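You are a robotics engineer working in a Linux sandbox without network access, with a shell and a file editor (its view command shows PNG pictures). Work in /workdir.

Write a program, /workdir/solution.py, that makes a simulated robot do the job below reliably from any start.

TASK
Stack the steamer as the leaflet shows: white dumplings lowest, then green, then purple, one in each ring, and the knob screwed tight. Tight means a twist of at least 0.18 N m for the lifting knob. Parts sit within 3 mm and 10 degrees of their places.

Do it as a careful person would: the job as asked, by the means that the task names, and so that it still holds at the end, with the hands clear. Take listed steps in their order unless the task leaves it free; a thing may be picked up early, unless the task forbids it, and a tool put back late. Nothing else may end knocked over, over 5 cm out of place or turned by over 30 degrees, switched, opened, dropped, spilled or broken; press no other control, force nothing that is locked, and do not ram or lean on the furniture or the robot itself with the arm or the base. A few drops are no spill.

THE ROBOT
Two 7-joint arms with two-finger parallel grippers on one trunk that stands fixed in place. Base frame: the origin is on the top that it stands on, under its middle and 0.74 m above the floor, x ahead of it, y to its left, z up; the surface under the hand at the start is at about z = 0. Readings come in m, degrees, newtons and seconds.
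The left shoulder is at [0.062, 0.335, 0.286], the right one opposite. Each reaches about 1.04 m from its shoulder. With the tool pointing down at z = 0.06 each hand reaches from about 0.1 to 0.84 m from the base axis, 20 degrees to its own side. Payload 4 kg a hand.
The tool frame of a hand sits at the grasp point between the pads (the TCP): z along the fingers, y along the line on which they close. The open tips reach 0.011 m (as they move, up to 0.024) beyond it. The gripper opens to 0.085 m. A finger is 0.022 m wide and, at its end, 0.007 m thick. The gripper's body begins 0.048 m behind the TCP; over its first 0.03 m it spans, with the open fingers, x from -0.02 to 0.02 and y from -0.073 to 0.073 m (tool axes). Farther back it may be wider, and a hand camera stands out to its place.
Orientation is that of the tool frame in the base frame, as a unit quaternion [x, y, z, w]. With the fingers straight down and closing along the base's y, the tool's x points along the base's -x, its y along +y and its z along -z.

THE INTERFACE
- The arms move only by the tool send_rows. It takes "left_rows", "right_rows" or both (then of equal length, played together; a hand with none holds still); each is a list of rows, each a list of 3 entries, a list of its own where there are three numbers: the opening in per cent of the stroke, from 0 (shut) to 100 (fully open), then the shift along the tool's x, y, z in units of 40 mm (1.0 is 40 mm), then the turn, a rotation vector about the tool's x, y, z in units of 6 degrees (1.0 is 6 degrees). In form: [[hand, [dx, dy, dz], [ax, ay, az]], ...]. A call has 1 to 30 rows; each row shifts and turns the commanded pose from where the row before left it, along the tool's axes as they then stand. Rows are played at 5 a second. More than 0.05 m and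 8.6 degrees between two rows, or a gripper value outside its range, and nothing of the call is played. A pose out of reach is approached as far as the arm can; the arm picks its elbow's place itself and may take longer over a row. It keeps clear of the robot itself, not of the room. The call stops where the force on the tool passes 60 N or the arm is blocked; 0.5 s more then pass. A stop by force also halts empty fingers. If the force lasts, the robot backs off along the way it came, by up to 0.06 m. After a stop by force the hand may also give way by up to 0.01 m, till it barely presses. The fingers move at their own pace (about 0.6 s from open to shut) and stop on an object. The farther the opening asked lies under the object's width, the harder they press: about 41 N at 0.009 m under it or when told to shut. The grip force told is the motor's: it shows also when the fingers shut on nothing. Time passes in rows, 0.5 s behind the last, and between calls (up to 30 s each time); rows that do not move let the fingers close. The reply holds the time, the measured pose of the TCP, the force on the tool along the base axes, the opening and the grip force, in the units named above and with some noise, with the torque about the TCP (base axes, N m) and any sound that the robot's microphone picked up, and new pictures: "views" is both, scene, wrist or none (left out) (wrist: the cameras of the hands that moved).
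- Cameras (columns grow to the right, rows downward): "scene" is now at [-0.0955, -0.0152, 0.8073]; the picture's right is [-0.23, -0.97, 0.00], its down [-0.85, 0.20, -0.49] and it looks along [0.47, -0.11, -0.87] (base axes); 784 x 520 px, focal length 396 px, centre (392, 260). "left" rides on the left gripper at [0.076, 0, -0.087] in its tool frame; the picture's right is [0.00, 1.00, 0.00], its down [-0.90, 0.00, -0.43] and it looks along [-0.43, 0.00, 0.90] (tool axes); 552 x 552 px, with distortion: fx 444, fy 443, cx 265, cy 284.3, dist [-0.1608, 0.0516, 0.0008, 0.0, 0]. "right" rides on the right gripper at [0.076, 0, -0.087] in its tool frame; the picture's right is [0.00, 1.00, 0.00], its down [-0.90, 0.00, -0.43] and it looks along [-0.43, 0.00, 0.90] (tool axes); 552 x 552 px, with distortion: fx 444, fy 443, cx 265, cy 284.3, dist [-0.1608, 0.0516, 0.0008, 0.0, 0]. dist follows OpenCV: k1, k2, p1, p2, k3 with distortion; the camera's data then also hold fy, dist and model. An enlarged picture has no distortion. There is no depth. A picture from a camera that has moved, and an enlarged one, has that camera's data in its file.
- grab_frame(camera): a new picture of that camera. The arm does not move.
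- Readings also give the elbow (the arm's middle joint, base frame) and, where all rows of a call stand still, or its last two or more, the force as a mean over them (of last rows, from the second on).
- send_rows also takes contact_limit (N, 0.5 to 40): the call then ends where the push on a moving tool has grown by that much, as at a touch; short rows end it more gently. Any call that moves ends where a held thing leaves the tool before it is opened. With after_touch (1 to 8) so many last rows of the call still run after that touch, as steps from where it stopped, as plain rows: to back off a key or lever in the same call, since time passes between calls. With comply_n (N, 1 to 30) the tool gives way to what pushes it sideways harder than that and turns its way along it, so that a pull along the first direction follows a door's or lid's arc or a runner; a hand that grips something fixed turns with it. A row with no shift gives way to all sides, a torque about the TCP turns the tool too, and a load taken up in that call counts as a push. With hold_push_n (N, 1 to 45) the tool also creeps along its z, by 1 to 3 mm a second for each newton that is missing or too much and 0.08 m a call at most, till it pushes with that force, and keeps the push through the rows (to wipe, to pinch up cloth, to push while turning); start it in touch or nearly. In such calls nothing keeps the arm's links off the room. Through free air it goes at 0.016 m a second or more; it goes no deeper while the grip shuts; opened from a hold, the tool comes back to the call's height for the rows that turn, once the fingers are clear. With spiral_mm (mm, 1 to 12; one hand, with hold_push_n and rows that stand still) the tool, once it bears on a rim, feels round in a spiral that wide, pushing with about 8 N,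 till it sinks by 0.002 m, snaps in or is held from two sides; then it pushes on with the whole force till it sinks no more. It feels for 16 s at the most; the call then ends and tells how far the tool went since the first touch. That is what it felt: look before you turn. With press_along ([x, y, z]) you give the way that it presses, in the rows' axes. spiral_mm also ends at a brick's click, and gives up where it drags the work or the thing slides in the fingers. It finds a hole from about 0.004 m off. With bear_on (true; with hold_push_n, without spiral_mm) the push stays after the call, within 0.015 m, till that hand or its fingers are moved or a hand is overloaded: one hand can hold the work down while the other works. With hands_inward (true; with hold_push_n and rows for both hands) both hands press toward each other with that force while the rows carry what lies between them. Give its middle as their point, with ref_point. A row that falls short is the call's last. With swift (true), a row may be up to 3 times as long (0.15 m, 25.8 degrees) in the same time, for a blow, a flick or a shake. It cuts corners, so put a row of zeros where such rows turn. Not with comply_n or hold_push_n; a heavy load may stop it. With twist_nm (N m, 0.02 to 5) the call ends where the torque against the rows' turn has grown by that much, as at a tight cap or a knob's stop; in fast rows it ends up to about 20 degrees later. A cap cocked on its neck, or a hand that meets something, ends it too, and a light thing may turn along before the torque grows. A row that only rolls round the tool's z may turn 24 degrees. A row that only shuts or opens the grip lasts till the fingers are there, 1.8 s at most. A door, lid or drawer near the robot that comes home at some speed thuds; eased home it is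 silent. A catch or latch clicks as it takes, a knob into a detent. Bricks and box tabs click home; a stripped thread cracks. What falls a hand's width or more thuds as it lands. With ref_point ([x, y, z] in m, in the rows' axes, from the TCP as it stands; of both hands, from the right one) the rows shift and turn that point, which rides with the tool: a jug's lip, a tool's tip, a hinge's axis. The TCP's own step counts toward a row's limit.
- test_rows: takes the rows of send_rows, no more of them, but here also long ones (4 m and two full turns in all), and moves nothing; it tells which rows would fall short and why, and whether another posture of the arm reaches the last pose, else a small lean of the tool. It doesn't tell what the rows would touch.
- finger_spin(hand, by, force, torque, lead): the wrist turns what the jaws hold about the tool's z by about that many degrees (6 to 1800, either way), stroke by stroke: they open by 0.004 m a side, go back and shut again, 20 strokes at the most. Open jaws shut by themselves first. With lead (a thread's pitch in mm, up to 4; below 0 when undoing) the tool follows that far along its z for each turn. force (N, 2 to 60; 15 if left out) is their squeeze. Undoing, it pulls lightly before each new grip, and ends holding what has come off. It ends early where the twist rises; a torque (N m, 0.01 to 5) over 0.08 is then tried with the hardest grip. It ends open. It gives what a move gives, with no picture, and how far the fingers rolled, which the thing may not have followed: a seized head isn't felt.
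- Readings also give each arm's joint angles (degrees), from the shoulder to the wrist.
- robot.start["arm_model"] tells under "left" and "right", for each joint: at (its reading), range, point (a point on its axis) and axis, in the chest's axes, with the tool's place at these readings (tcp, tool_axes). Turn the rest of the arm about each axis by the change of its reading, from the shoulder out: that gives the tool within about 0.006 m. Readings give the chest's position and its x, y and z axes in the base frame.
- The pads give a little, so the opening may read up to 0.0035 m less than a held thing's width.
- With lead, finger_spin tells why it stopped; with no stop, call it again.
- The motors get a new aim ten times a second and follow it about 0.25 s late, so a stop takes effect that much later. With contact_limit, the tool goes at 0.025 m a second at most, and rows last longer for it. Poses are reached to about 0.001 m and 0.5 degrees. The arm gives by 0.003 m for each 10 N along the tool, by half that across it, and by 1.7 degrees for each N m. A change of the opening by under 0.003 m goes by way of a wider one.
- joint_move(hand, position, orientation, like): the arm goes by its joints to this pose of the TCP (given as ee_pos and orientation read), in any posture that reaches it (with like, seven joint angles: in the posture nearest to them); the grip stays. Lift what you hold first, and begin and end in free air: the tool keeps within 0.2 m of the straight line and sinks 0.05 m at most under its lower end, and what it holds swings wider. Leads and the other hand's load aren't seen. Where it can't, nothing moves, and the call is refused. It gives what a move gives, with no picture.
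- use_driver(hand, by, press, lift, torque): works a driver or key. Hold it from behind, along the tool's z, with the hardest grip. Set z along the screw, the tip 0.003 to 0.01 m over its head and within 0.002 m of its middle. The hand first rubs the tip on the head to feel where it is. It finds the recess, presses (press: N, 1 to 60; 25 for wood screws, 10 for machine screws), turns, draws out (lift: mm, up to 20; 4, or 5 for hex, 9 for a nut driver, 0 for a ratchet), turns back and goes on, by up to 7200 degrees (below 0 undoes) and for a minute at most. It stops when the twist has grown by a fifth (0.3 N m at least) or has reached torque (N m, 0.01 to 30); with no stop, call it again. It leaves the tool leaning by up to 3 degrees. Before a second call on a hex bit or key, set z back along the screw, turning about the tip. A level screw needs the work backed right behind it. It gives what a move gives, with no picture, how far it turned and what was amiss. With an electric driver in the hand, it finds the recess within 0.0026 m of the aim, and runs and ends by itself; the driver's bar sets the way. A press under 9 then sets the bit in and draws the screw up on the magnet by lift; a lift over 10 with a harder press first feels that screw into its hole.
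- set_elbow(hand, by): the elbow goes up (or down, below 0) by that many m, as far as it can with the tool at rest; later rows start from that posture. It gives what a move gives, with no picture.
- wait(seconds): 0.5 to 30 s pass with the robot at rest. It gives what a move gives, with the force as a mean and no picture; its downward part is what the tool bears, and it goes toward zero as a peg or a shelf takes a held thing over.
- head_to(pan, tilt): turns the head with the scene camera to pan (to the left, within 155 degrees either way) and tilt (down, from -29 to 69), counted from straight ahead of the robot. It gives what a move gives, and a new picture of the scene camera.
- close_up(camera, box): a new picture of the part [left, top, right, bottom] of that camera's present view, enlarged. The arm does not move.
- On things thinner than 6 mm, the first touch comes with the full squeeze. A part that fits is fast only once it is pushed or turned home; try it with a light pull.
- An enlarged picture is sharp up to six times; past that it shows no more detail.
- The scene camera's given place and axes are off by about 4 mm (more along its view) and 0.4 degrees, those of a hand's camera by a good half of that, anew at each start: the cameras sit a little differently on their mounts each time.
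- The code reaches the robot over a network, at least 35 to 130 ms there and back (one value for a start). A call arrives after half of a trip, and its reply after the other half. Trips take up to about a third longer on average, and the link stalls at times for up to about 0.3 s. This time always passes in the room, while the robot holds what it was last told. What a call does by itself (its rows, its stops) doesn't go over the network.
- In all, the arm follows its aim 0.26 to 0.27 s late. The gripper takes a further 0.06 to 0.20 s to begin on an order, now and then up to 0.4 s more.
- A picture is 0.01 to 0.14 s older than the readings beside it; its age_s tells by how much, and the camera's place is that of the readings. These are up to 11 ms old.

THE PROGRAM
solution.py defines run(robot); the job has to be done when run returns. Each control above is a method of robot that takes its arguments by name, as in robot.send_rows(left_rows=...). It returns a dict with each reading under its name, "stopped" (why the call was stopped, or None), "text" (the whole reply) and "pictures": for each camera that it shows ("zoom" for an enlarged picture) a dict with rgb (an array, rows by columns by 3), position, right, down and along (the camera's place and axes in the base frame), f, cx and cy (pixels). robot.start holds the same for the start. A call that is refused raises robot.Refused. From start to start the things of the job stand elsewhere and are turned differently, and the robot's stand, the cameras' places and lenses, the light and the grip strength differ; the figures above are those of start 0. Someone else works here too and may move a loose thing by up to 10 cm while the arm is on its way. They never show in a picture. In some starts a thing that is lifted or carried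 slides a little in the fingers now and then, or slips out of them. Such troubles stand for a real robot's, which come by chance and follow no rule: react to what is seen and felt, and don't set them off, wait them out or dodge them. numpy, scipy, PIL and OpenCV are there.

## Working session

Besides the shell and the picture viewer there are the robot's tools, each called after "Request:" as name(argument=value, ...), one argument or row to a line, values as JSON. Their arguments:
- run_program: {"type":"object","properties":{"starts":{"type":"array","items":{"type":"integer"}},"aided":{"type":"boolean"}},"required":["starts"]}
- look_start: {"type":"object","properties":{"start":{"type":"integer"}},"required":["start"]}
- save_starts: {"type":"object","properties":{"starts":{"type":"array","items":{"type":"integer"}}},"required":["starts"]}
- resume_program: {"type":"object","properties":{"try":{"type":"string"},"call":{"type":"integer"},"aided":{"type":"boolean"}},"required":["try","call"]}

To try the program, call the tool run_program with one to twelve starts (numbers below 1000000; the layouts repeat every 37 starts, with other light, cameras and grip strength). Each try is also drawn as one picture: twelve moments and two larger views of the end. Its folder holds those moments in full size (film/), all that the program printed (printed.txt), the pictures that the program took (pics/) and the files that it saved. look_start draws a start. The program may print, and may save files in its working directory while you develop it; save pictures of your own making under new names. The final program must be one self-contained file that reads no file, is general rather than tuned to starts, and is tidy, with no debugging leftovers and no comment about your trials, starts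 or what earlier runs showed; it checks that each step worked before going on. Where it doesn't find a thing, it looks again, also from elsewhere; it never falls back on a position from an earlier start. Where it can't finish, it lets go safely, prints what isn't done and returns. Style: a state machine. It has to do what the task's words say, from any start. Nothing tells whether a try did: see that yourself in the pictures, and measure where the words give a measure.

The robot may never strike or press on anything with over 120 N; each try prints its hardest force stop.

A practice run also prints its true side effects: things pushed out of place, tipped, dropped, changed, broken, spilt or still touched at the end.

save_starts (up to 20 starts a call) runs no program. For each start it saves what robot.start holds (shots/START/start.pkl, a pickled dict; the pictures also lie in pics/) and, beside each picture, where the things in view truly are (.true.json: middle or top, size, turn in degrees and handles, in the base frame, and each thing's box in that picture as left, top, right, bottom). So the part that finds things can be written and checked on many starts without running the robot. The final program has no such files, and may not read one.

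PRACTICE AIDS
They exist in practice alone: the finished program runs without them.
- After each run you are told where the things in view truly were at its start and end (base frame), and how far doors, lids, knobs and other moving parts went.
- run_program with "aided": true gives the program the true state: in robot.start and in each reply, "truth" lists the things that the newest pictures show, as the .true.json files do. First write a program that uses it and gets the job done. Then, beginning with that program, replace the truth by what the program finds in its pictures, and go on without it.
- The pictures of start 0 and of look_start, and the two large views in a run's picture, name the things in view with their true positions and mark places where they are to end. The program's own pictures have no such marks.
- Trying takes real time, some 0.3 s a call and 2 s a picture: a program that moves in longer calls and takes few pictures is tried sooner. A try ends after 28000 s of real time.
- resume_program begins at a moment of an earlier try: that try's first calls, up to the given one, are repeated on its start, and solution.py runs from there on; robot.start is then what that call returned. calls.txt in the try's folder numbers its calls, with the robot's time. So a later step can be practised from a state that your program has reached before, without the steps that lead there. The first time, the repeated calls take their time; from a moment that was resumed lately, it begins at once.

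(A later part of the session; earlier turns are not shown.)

```bash
cd /workdir; ls -la . src dev tmp runs; wc -l src/*.py; cat src/1_parts.py src/2_view.py
```

```text
.:
total 56
drwxr-xr-x  9 agent agent 4096 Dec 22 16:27 .
drwxr-xr-x 22 root  root  4096 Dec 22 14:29 ..
drwxr-xr-x  2 agent agent 4096 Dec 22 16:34 dev
-rw-r--r--  1 agent agent  798 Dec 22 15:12 montage.py
-rw-r--r--  1 agent agent 2008 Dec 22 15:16 ortho.py
drwxr-xr-x  2 agent agent 4096 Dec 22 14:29 pics
drwxr-xr-x 14 agent agent 4096 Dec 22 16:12 runs
drwxr-xr-x 22 agent agent 4096 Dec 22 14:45 shots
-rwxr-xr-x  1 agent agent  182 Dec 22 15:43 show.sh
-rw-r--r--  1 agent agent 6415 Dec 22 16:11 solution.py
drwxr-xr-x  2 agent agent 4096 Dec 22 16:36 src
drwxr-xr-x  3 agent agent 4096 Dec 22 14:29 start0
drwxr-xr-x  2 agent agent 4096 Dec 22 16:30 tmp

dev:
total 60
drwxr-xr-x 2 agent agent 4096 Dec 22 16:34 .
drwxr-xr-x 9 agent agent 4096 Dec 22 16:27 ..
-rw-r--r-- 1 agent agent  879 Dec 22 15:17 e1.py
-rw-r--r-- 1 agent agent 1414 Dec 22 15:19 e2.py
-rw-r--r-- 1 agent agent 1005 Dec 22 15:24 e3.py
-rw-r--r-- 1 agent agent 2360 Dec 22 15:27 e4.py
-rw-r--r-- 1 agent agent 1200 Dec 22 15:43 e5.py
-rw-r--r-- 1 agent agent 1106 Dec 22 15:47 e6.py
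-rw-r--r-- 1 agent agent 2589 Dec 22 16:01 e7.py
-rw-r--r-- 1 agent agent  692 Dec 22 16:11 e8.py
-rw-r--r-- 1 agent agent 2523 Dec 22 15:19 kin0.py
-rw-r--r-- 1 agent agent 3200 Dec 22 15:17 lib0.py
-rw-r--r-- 1 agent agent  744 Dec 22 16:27 load.py
-rw-r--r-- 1 agent agent  371 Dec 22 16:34 sub.py
-rw-r--r-- 1 agent agent  628 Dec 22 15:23 util.py

runs:
total 56
drwxr-xr-x 14 agent agent 4096 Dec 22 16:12 .
drwxr-xr-x  9 agent agent 4096 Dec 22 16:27 ..
drwxr-xr-x  4 agent agent 4096 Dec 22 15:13 002_start0
drwxr-xr-x  4 agent agent 4096 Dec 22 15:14 003_start0
drwxr-xr-x  4 agent agent 4096 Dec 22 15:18 004_start12
drwxr-xr-x  4 agent agent 4096 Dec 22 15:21 005_start12
drwxr-xr-x  4 agent agent 4096 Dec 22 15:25 006_start12
drwxr-xr-x  4 agent agent 4096 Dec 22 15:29 007_start12
drwxr-xr-x  4 agent agent 4096 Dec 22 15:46 008_start7
drwxr-xr-x  4 agent agent 4096 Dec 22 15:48 009_start10
drwxr-xr-x  4 agent agent 4096 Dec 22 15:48 009_start12
drwxr-xr-x  4 agent agent 4096 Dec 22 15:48 009_start14
drwxr-xr-x  4 agent agent 4096 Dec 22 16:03 010_start0
drwxr-xr-x  4 agent agent 4096 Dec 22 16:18 011_start0

src:
total 100
drwxr-xr-x 2 agent agent  4096 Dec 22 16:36 .
drwxr-xr-x 9 agent agent  4096 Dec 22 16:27 ..
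-rw-r--r-- 1 agent agent  4310 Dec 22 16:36 1_parts.py
-rw-r--r-- 1 agent agent 18883 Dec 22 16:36 2_view.py
-rw-r--r-- 1 agent agent  6952 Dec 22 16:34 3_room.py
-rw-r--r-- 1 agent agent  7432 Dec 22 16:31 4_arm.py
-rw-r--r-- 1 agent agent 10705 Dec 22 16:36 5_plan.py
-rw-r--r-- 1 agent agent  7848 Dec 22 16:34 6_body.py
-rw-r--r-- 1 agent agent  6118 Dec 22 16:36 7_bench.py
-rw-r--r-- 1 agent agent 19814 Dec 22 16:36 8_job.py

tmp:
total 5236
drwxr-xr-x 2 agent agent    4096 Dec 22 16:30 .
drwxr-xr-x 9 agent agent    4096 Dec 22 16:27 ..
-rw-r--r-- 1 agent agent    1648 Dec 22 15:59 col.py
-rw-r--r-- 1 agent agent 3200658 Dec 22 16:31 m1.png
-rw-r--r-- 1 agent agent 2126694 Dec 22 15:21 m2.png
-rw-r--r-- 1 agent agent    1431 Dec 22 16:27 t1.py
-rw-r--r-- 1 agent agent    1152 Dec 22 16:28 t2.py
-rw-r--r-- 1 agent agent     728 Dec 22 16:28 t3.py
-rw-r--r-- 1 agent agent    1859 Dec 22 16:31 t4.py
  129 src/1_parts.py
  406 src/2_view.py
  147 src/3_room.py
  156 src/4_arm.py
  224 src/5_plan.py
  185 src/6_body.py
  132 src/7_bench.py
  417 src/8_job.py
 1796 total
"""Stack the dumpling steamer as its leaflet shows and screw the knob tight.

The file is laid out from the bottom up: the parts, the cameras, the arms, the
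route planner, and last the state machine that does the job.

Lengths are in metres and angles in degrees unless a name says otherwise.  A
hand's pose is the vector (x, y, z, azimuth, tilt): the azimuth is where the
hand's camera side points, and a positive tilt swings the fingertips that way.
The line on which the fingers close always stays level.
"""
from dataclasses import dataclass, field
from enum import Enum, auto
from functools import cached_property
from itertools import product

import cv2
import numpy as np
from scipy.optimize import least_squares
from scipy.spatial.transform import Rotation

# ---------------------------------------------------------------- the parts

MM = 0.001
UP = np.array([0.0, 0.0, 1.0])
HANDS = ("left", "right")


@dataclass(frozen=True)
class Kind:
    """A kind of part: its outline as (radius, height) in mm, and how it is gripped."""

    name: str
    colour: str
    count: int
    outline: tuple
    width: float = 0.0      # between the pads
    gap: float = 0.0        # how far the fingers open for it
    squeeze: float = 0.0    # the opening asked for to hold it
    foot: float = 0.0       # the pads' lowest corner over the part's base
    tilts: tuple = ()       # the hand's tilts with which it can be put on the stand

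    @property
    def radius(self):
        return max(r for r, _ in self.outline) * MM

    @property
    def height(self):
        return max(h for _, h in self.outline) * MM


def dumpling(colour):
    outline = ((16, 0), (18.4, 4), (19.6, 8.5), (19.6, 12.7), (18.3, 17), (15.5, 21.4),
               (10.6, 25.5), (4.4, 30.5))
    return Kind(f"{colour} dumpling", colour, 4, outline, 0.038, 0.054, 0.034, 0.0058,
                (-16, -25, -35))


STAND = Kind("stand", "steel", 1, ((74, 0), (74, 12)))
PLATE = Kind("plate", "steel", 3, ((72, 0), (72, 2)), 0.022, 0.031, 0.0, 0.004, (50,))
SLEEVE = Kind("sleeve", "black", 3, ((11, 0), (11, 31)), 0.022, 0.038, 0.0, 0.012, (50,))
KNOB = Kind("knob", "red", 1, ((11, 0), (17.4, 5), (17.4, 18), (13, 21), (5, 22.5)),
            0.035, 0.052, 0.0, 0.006, (0,))
WHITE, GREEN, PURPLE = DUMPLINGS = tuple(dumpling(c) for c in ("white", "green", "purple"))
SMALL = (*DUMPLINGS, SLEEVE, KNOB)

# The leaflet's steps as (part, tier).
STEPS = tuple((kind, tier) for tier, filling in enumerate(DUMPLINGS)
              for kind in (PLATE, filling, filling, filling, filling, SLEEVE)) + ((KNOB, 3),)

COLLAR_TOP = 0.028          # the lowest plate rests here
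TIER = 0.048                # one hub and one sleeve
HUB_HEIGHT = 0.017
PLATE_SKIN = 0.002
RING_CIRCLE = 0.046
ROD_SIDE = 0.008
ROD_SHOULDER = 0.166        # the square section ends here
ROD_TOP = 0.186
THREAD_PITCH_MM = 1.0
TRAY_FLOOR = 0.004
TRAY_RIM = 0.0135
LEAFLET_WIDTH = 0.42
LEAFLET_LENGTH = 0.31
LEAFLET_LEAN = 28.0


def heading(azimuth):
    """The level unit vector(s) at that azimuth."""
    angle = np.radians(azimuth)
    return np.stack([np.cos(angle), np.sin(angle), np.zeros_like(angle)], -1)


def bearing(vector):
    return np.degrees(np.arctan2(vector[..., 1], vector[..., 0]))


def wrap(angle, period=360.0):
    return (angle + period / 2) % period - period / 2


def apart(a, b):
    """The level distance between two places."""
    return np.hypot(a[..., 0] - b[..., 0], a[..., 1] - b[..., 1])


def about_z(angle):
    return Rotation.from_euler("z", angle, degrees=True).as_matrix()


def plate_dots():
    """The steam holes of a plate whose rings lie along x and y, from the middle of its base."""
    ring = [RING_CIRCLE * heading(0) + radius * heading(angle)
            for radius, step in ((0.006, 90), (0.013, 30)) for angle in range(0, 360, step)]
    between = [radius * heading(angle) for radius, angle in
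               ((0.030, 45), (0.042, 45), (0.054, 45), (0.064, 37), (0.064, 53))]
    quarter = np.array(ring + between) + PLATE_SKIN * UP
    return np.vstack([quarter @ about_z(90 * k).T for k in range(4)])


PLATE_DOTS = plate_dots()


@dataclass(eq=False)
class Thing:
    """One part in the room: the middle of its base and, for a plate or the stand, its yaw."""

    kind: Kind
    at: np.ndarray
    yaw: float = 0.0


# ---------------------------------------------------------------- the cameras

def band(value, low, high, soft):
    """1 well inside the bounds, 0 well outside, and a ramp of width `soft` across each."""
    return np.clip(np.minimum(value - low, high - value) / soft + 0.5, 0, 1)


def lookup(image, pixels, outside=0.0):
    """The image's values at these (..., 2) pixel places."""
    flat = pixels.reshape(-1, 2).astype(np.float32)
    padded = np.resize(flat, (-(-len(flat) // 1024), 1024, 2))
    values = cv2.remap(image, padded, None, cv2.INTER_LINEAR, borderValue=outside)
    return values.reshape(-1, *image.shape[2:])[:len(flat)].reshape(*pixels.shape[:-1], *image.shape[2:])


class View:
    """A picture with its camera.

    `mount` corrects the camera's place (a shift and a rotation vector in its own axes),
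    `tint` is the tone that the table's wood has in this camera.  `robot` (spheres as x, y, z,
    radius) and `blinds` (convex bodies, each as points) hide what lies behind them.
    """

    def __init__(self, picture, mount=np.zeros(6), tint=np.zeros(3), robot=(), blinds=()):
        self.picture = picture
        self.size = np.array(picture["rgb"].shape[1::-1])
        axes = np.column_stack([picture["right"], picture["down"], picture["along"]])
        self.position = np.asarray(picture["position"], float) + axes @ mount[:3]
        self.axes = axes @ Rotation.from_rotvec(mount[3:]).as_matrix()
        self.focal = np.array([picture["f"], picture.get("fy", picture["f"])])
        self.centre = np.array([picture["cx"], picture["cy"]])
        self.lens = np.asarray(picture.get("dist", np.zeros(5)), float)
        self.tint = tint
        self.robot = robot
        self.blinds = blinds
        self.maps = {}

    def project(self, points):
        """The pixels of these points; far outside the picture for those it cannot show."""
        local = (points - self.position) @ self.axes
        depth = np.maximum(local[..., 2], 1e-6)
        x, y = np.clip(local[..., 0] / depth, -3, 3), np.clip(local[..., 1] / depth, -3, 3)
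        if self.lens.any():
            k1, k2, p1, p2, k3 = self.lens
            r2 = np.minimum(x * x + y * y, 1.5)
            scale = 1 + r2 * (k1 + r2 * (k2 + r2 * k3))
            x, y = (x * scale + 2 * p1 * x * y + p2 * (r2 + 2 * x * x),
                    y * scale + p1 * (r2 + 2 * y * y) + 2 * p2 * x * y)
        return np.stack([x, y], -1) * self.focal + self.centre

    def on_plane(self, pixels, point, normal=UP):
        """Where the rays through these pixels meet a plane."""
        flat = ((pixels - self.centre) / self.focal).reshape(-1, 1, 2)
        ideal = cv2.undistortPointsIter(flat, np.eye(3), self.lens, None, None, (3, 20, 1e-8))
        rays = np.column_stack([ideal[:, 0], np.ones(len(flat))]) @ self.axes.T
        return self.position + rays * ((point - self.position) @ normal / (rays @ normal))[:, None]

    def scale_at(self, point):
        """Pixels for each metre at that point."""
        return self.focal[0] / max((point - self.position) @ self.axes[:, 2], 0.02)

    def sample(self, image, points):
        return lookup(image, self.project(points))

    @cached_property
    def smooth(self):
        return cv2.GaussianBlur(self.picture["rgb"].astype(np.float32), (0, 0), 0.7)

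    @cached_property
    def tone(self):
        """Logarithms of red to green, of blue to green and of the brightness, less the tint."""
        red, green, blue = cv2.split(self.smooth + 4)
        tone = np.log(np.dstack([red / green, blue / green, (red + green + blue) / 3]))
        return (tone - self.tint).astype(np.float32)

    @cached_property
    def clear(self):
        """1 where neither the robot nor a blind hides the room."""
        mask = np.ones(self.size[::-1], np.float32)
        for *centre, radius in self.robot:
            radius += 0.0015 + 0.15 * radius
            offset = centre - self.position
            distance = np.linalg.norm(offset)
            if offset @ self.axes[:, 2] < 0.25 * distance or distance < 1.3 * radius:
                continue
            across = np.linalg.svd(offset[None])[2][1:]
            rim = heading(np.arange(0, 360, 22.5))[:, :2] @ across
            rim *= radius / np.sqrt(1 - (radius / distance) ** 2)
            cv2.fillConvexPoly(mask, cv2.convexHull(self.project(centre + rim).astype(np.int32)), 0)
        for points in self.blinds:
            offsets = points - self.position
            points = points[offsets @ self.axes[:, 2] > 0.4 * np.linalg.norm(offsets, axis=1)]
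            if len(points) > 3:
                cv2.fillConvexPoly(mask, cv2.convexHull(self.project(points).astype(np.int32)), 0)
        return mask

    def likeness(self, colour):
        """How well each pixel fits a colour, from 0 to 1."""
        if colour not in self.maps:
            self.maps[colour] = likeness(self.tone, colour).astype(np.float32)
        return self.maps[colour]


def likeness(tone, colour):
    red, blue, light = np.moveaxis(tone, -1, 0)
    far = 9.0
    if colour == "wood":
        return band(red, -0.07, 0.14, 0.02) * band(blue, -0.22, 0.11, 0.02) * band(light, -0.6, far, 0.1)
    if colour == "green":
        return band(red, -far, -0.2, 0.15) * band(blue, -far, -0.17, 0.2)
    if colour == "purple":
        return band(red, 0.07, 0.5, 0.12) * band(blue, 0.4, far, 0.2)
    if colour == "red":
        return band(red, 0.42, far, 0.3) * band(light, -1.9, far, 0.2)
    if colour == "blue":
        return band(red, -far, -0.29, 0.06) * band(blue, 0.3, far, 0.06)
    if colour == "white":
        return band(red, -0.27, -0.05, 0.05) * band(blue, 0.07, 0.33, 0.06) * band(light, -0.35, far, 0.3)
    grey = band(red, -0.29, -0.04, 0.05) * band(blue, 0.11, 0.42, 0.06)
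    if colour == "steel":
        return grey * band(light, -0.5, far, 0.1)
    if colour == "slate":
        return np.maximum(grey * band(light, -far, -0.3, 0.1), band(light, -far, -1.0, 0.1))
    dark = band(light, -far, -0.85, 0.3) * band(red, -0.45, 0.25, 0.1)
    return np.maximum(dark, grey * band(light, -far, -0.5, 0.2))


def level_grid(centre, half_size, step):
    """Points of a level square grid; rows run along x and columns along y."""
    ticks = np.arange(-half_size, half_size + step / 2, step)
    x, y = np.meshgrid(ticks, ticks, indexing="ij")
    return centre + np.stack([x, y, np.zeros_like(x)], -1)


def wood_tint(view, points):
    """The tone of the table top: the commonest of the warm tones at these places."""
    tones = view.sample(view.tone, points)[view.sample(view.clear, points) > 0.99]
    warmth = tones[:, 0] - tones[:, 1]
    tint = np.median(tones[warmth >= np.percentile(warmth, 80)], 0)
    for _ in range(5):
        gaps = np.linalg.norm(tones[:, :2] - tint[:2], axis=1)
        tint = np.median(tones[gaps <= max(0.12, gaps.min())], 0)
    return view.tint + tint


def peaks(score, spacing, least):
    """The local maxima of a map that reach `least`, highest first, as (row, column)."""
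    score = score.copy()
    found = []
    while score.max() >= least and len(found) < 40:
        row, column = np.unravel_index(np.argmax(score), score.shape)
        found.append((row, column))
        cv2.circle(score, (int(column), int(row)), int(spacing), -1, -1)
    return found


def disc_score(like, valid, inner, outer):
    """How much more a disc fits a colour than the band round it, over the valid cells."""
    reach = int(np.ceil(outer[1]))
    radius = np.hypot(*np.mgrid[-reach:reach + 1, -reach:reach + 1])
    means = []
    for kernel in (radius <= inner, (radius >= outer[0]) & (radius <= outer[1])):
        kernel = (kernel / kernel.sum()).astype(np.float32)
        means.append(cv2.filter2D(like * valid, -1, kernel)
                     / np.maximum(cv2.filter2D(valid, -1, kernel), 0.4))
    return means[0] - means[1]


# -- round parts, by their outlines

def outline(view, kind, base, axis=UP, count=72):
    """Points on a part's outline as this camera sees it, and their outward normals in the picture."""
    across = np.linalg.svd(np.asarray(axis)[None])[2][1:]
    circle = heading(np.arange(0, 360, 7.5))[:, :2] @ across
    points = np.vstack([base + MM * (r * circle + h * axis) for r, h in kind.outline])
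    pixels = view.project(points)
    hull = cv2.convexHull(pixels.astype(np.float32), returnPoints=False)[:, 0]
    hull = np.append(hull, hull[0])
    way = np.append(0, np.cumsum(np.linalg.norm(np.diff(pixels[hull], axis=0), axis=1)))
    stops = np.linspace(0, way[-1], count, endpoint=False)
    rim = np.column_stack([np.interp(stops, way, points[hull, k]) for k in range(3)])
    pixels = view.project(rim)
    along = np.roll(pixels, -1, 0) - np.roll(pixels, 1, 0)
    normals = along[:, ::-1] * [1, -1] / (np.linalg.norm(along, axis=1)[:, None] + 1e-9)
    return rim, normals * np.sign(np.sum(normals * (pixels - pixels.mean(0))))


def edge_fit(view, colour, rim, normals, shifts, reach):
    """For each shift of an outline: the share of it that lies on an edge of that colour.

    With no colour, any edge counts.  Returns that share and the share that is in view.
    """
    pixels = view.project(rim + shifts[:, None])
    inside, outside = pixels - reach * normals, pixels + reach * normals
    seen = lookup(view.clear, outside)
    if colour is None:
        step = np.linalg.norm(lookup(view.smooth, inside) - lookup(view.smooth, outside), axis=-1)
        edge = step / (step + 25)
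    else:
        like = view.likeness(colour)
        edge = np.maximum(lookup(like, inside) - lookup(like, outside), 0)
    in_view = seen.mean(1)
    return (edge * seen).mean(1) / np.maximum(in_view, 0.35), in_view


def fit_outline(view, kind, base, axis=UP, span=0.008, ways=np.eye(3)[:2], colour="own"):
    """Slide a part along two directions till its outline fits the picture.

    Returns its base, the share of the outline that fits and the share that is in view.
    """
    colour = kind.colour if colour == "own" else colour
    scale = view.scale_at(base)
    while True:
        rim, normals = outline(view, kind, base, axis)
        shifts = level_grid(np.zeros(3), span, span / 6).reshape(-1, 3)[:, :2] @ ways
        reach = max(1.6, span / 6 * scale)
        score, in_view = edge_fit(view, colour, rim, normals, shifts, reach)
        near_best = np.maximum(score - 0.97 * score.max(), 0) + 1e-12
        if span * scale < 3:
            best = np.argmax(score)
            return base + near_best @ shifts / near_best.sum(), score[best], in_view[best]
        base = base + shifts[np.argmax(score)]
        span /= 3


def colour_shares(view, kind, base, axis=UP):
    """The shares of a part's visible face, and of a band round it, that have its colour."""
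    rim, normals = outline(view, kind, base, axis, 36)
    pixels, scale = view.project(rim), view.scale_at(base)
    face = np.vstack([pixels.mean(0) + share * (pixels - pixels.mean(0)) for share in (0.3, 0.55, 0.8)])
    around = np.vstack([pixels + normals * (1.5 + gap * scale) for gap in (0.002, 0.005)])
    return [(lookup(view.likeness(kind.colour), where) * lookup(view.clear, where)).sum()
            / max(lookup(view.clear, where).sum(), 20) for where in (face, around)]


def find_small(view, bench, kind, centre, half_size):
    """The upright parts of a small kind in a square of the table, as (quality, base), best first."""
    step = 0.002
    grid = level_grid(np.array([*centre[:2], 0.015]), half_size, step)
    pixels = view.project(grid)
    like, valid = lookup(view.likeness(kind.colour), pixels), lookup(view.clear, pixels)
    cells = kind.radius / step
    score = disc_score(like, valid, 0.85 * cells, (cells + 4, cells + 8))
    score *= bench.room.on_table(grid)
    found = []
    for cell in peaks(score, 1.6 * cells, 0.3):
        base = np.array([*grid[cell][:2], bench.floor(grid[cell])])
        base, fit, in_view = fit_outline(view, kind, base, span=0.009)
        face, around = colour_shares(view, kind, base)
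        if (fit > 0.5 and in_view > 0.45 and face > 0.7 and around < (0.2 if kind is SLEEVE else 0.35)
                and all(apart(base, other) > 1.6 * kind.radius for _, other in found)):
            found.append((fit * (face - around) * min(in_view + 0.2, 1), base))
    return sorted(found, key=lambda entry: -entry[0])


# -- plates, by their steam holes

def find_dots(view, centre, half_size):
    """The pixels of the small dark dots on a level steel face round `centre`."""
    step = 0.0004
    grid = level_grid(centre, half_size, step)
    pixels = view.project(grid)
    grey = lookup(view.smooth.mean(2), pixels)
    kernel = cv2.getStructuringElement(cv2.MORPH_ELLIPSE, (13, 13))
    around = cv2.morphologyEx(grey, cv2.MORPH_CLOSE, kernel)
    depth = (around - grey) / (around + 10)
    mask = (depth > np.maximum(0.55 * cv2.dilate(depth, kernel), 0.12)) & (around > 45)
    count, _, stats, middles = cv2.connectedComponentsWithStats(mask.astype(np.uint8))
    width, height, area = stats[1:, 2:].T
    round_dot = ((area >= 10) & (np.maximum(width, height) <= 12)
                 & (np.maximum(width, height) <= 1.8 * np.minimum(width, height))
                 & (area > 0.55 * width * height))
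    middles = middles[1:][round_dot]
    if not len(middles):
        return np.zeros((0, 2))
    return view.project(lookup(grid.astype(np.float32), middles).astype(float))


def plate_axes(yaw, lean):
    """A plate's axes for its yaw and a small lean (a level rotation vector in radians)."""
    return Rotation.from_rotvec([*lean, 0]).as_matrix() @ about_z(yaw)


@dataclass
class PlateFit:
    at: np.ndarray
    yaw: float
    axes: np.ndarray
    dots: np.ndarray        # the matched dots, in the plate's own axes
    pixels: np.ndarray

    @property
    def lean(self):
        return np.degrees(np.arccos(min(self.axes[2, 2], 1)))


def match_dots(view, pixels, at, axes, within):
    """Pairs of a plate's dots and the pixels that lie on them."""
    local = (view.on_plane(pixels, at + PLATE_SKIN * axes[:, 2], axes[:, 2]) - at) @ axes
    gaps = apart(local[:, None], PLATE_DOTS[None])
    paired = gaps.min(1) < within
    return PLATE_DOTS[gaps.argmin(1)[paired]], pixels[paired]


def vote_plate(view, pixels, near, span, lean):
    """The base and yaw of a plate with this lean that explain the most dots."""
    axes = plate_axes(0, lean)
    local = ((view.on_plane(pixels, near + PLATE_SKIN * axes[:, 2], axes[:, 2]) - near) @ axes)[:, :2]
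    cell = 0.001
    cells = 2 * int(span / cell) + 1
    best = (0, near, 0.0)
    for yaw in np.arange(0, 90, 1.5):
        middles = (local[:, None] - (PLATE_DOTS @ about_z(yaw).T)[None, :, :2]).reshape(-1, 2)
        index = np.round(middles / cell).astype(int) + cells // 2
        index = index[((index >= 0) & (index < cells)).all(1)]
        votes = np.bincount(index @ [cells, 1], minlength=cells * cells).reshape(cells, cells)
        votes = cv2.GaussianBlur(votes.astype(np.float32), (3, 3), 0.9)
        if votes.max() > best[0]:
            middle = (np.array(np.unravel_index(np.argmax(votes), votes.shape)) - cells // 2) * cell
            best = (votes.max(), near + axes[:, :2] @ middle, yaw)
    return best


def find_plate(view, near, span, free=False, leans=((0.0, 0.0),), least=22):
    """Find a plate whose base is within `span` of `near`.

    It is taken as level and at that height unless `free`.  `leans` are the leans to start from.
    """
    pixels = find_dots(view, near + PLATE_SKIN * UP, span + PLATE.radius)
    if len(pixels) < least:
        return None
    (_, at, yaw), lean = max(((vote_plate(view, pixels, near, span, lean), lean) for lean in leans),
                             key=lambda entry: entry[0][0])
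    values = np.array([*at, np.radians(yaw), *lean])
    loose = [0, 1, 2, 3, 4, 5] if free else [0, 1, 3]

    def pose(some):
        values[loose] = some
        return values[:3].copy(), plate_axes(np.degrees(values[3]), values[4:])

    def misses(some):
        at, axes = pose(some)
        return (view.project(at + dots @ axes.T) - seen).ravel()

    for within in (0.0018, 0.0015, 0.001):
        dots, seen = match_dots(view, pixels, *pose(values[loose]), within)
        if len(dots) < least:
            return None
        pose(least_squares(misses, values[loose], loss="soft_l1", x_scale=0.01).x)
    at, axes = pose(values[loose])
    return PlateFit(at, np.degrees(values[3]), axes, dots, seen)


def calibrate_mount(sightings):
    """A hand camera's mount from several (picture, PlateFit) of one plate that lies level.

    Returns the mount and the mean miss in pixels.
    """
    first = sightings[0][1]

    def misses(values):
        at, yaw = np.array([*values[6:8], first.at[2]]), np.degrees(values[8])
        parts = [values[:3] / 0.01, values[3:6] / 0.01]
        for picture, fit in sightings:
            axes = about_z(yaw + 90 * round((fit.yaw - first.yaw) / 90))
            parts.append((View(picture, values[:6]).project(at + fit.dots @ axes.T) - fit.pixels).ravel())
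        return np.concatenate(parts)

    start = np.array([0, 0, 0, 0, 0, 0, *first.at[:2], np.radians(first.yaw)])
    result = least_squares(misses, start, loss="soft_l1", x_scale=0.001)
    return result.x[:6], np.abs(result.fun).mean()


def align_mount(sightings):
    """The scene camera's mount from (picture, pixel, true place) of a few things."""
    def misses(mount):
        gaps = [View(picture, mount).on_plane(pixel, place)[0, :2] - place[:2]
                for picture, pixel, place in sightings]
        return np.concatenate([np.ravel(gaps) / 0.0007, mount[:3] / 0.008, mount[3:] / 0.008])

    return least_squares(misses, np.zeros(6), x_scale=0.001).x


# -- the rod, by its square section seen from above

def fit_rod(view, near):
    """The rod's middle and the yaw of its faces, and how clearly they show."""
    side = np.linspace(-0.42, 0.42, 12) * ROD_SIDE
    light = view.tone[..., 2].copy()
    centre, yaw, span, turn = np.array([*near[:2], ROD_SHOULDER]), 45.0, 0.003, 45.0
    for _ in range(3):
        shifts = level_grid(np.zeros(3), span, span / 8).reshape(-1, 1, 3)
        reach = max(span / 8, 0.00015)
        options = []
        for angle in yaw + np.linspace(-turn, turn, 19):
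            normals = np.repeat(heading(angle + np.arange(0, 360, 90)), len(side), 0)
            rim = centre + normals * ROD_SIDE / 2 + np.cross(UP, normals) * np.tile(side, 4)[:, None]
            step = (view.sample(light, rim + shifts + reach * normals)
                    - view.sample(light, rim + shifts - reach * normals))
            score = (np.abs(step) / (np.abs(step) + 0.3)).mean(1)
            options.append((score.max(), angle, centre + shifts[np.argmax(score), 0]))
        score, yaw, centre = max(options, key=lambda entry: entry[0])
        span, turn = span / 4, turn / 5
    return centre * [1, 1, 0], yaw, score
```

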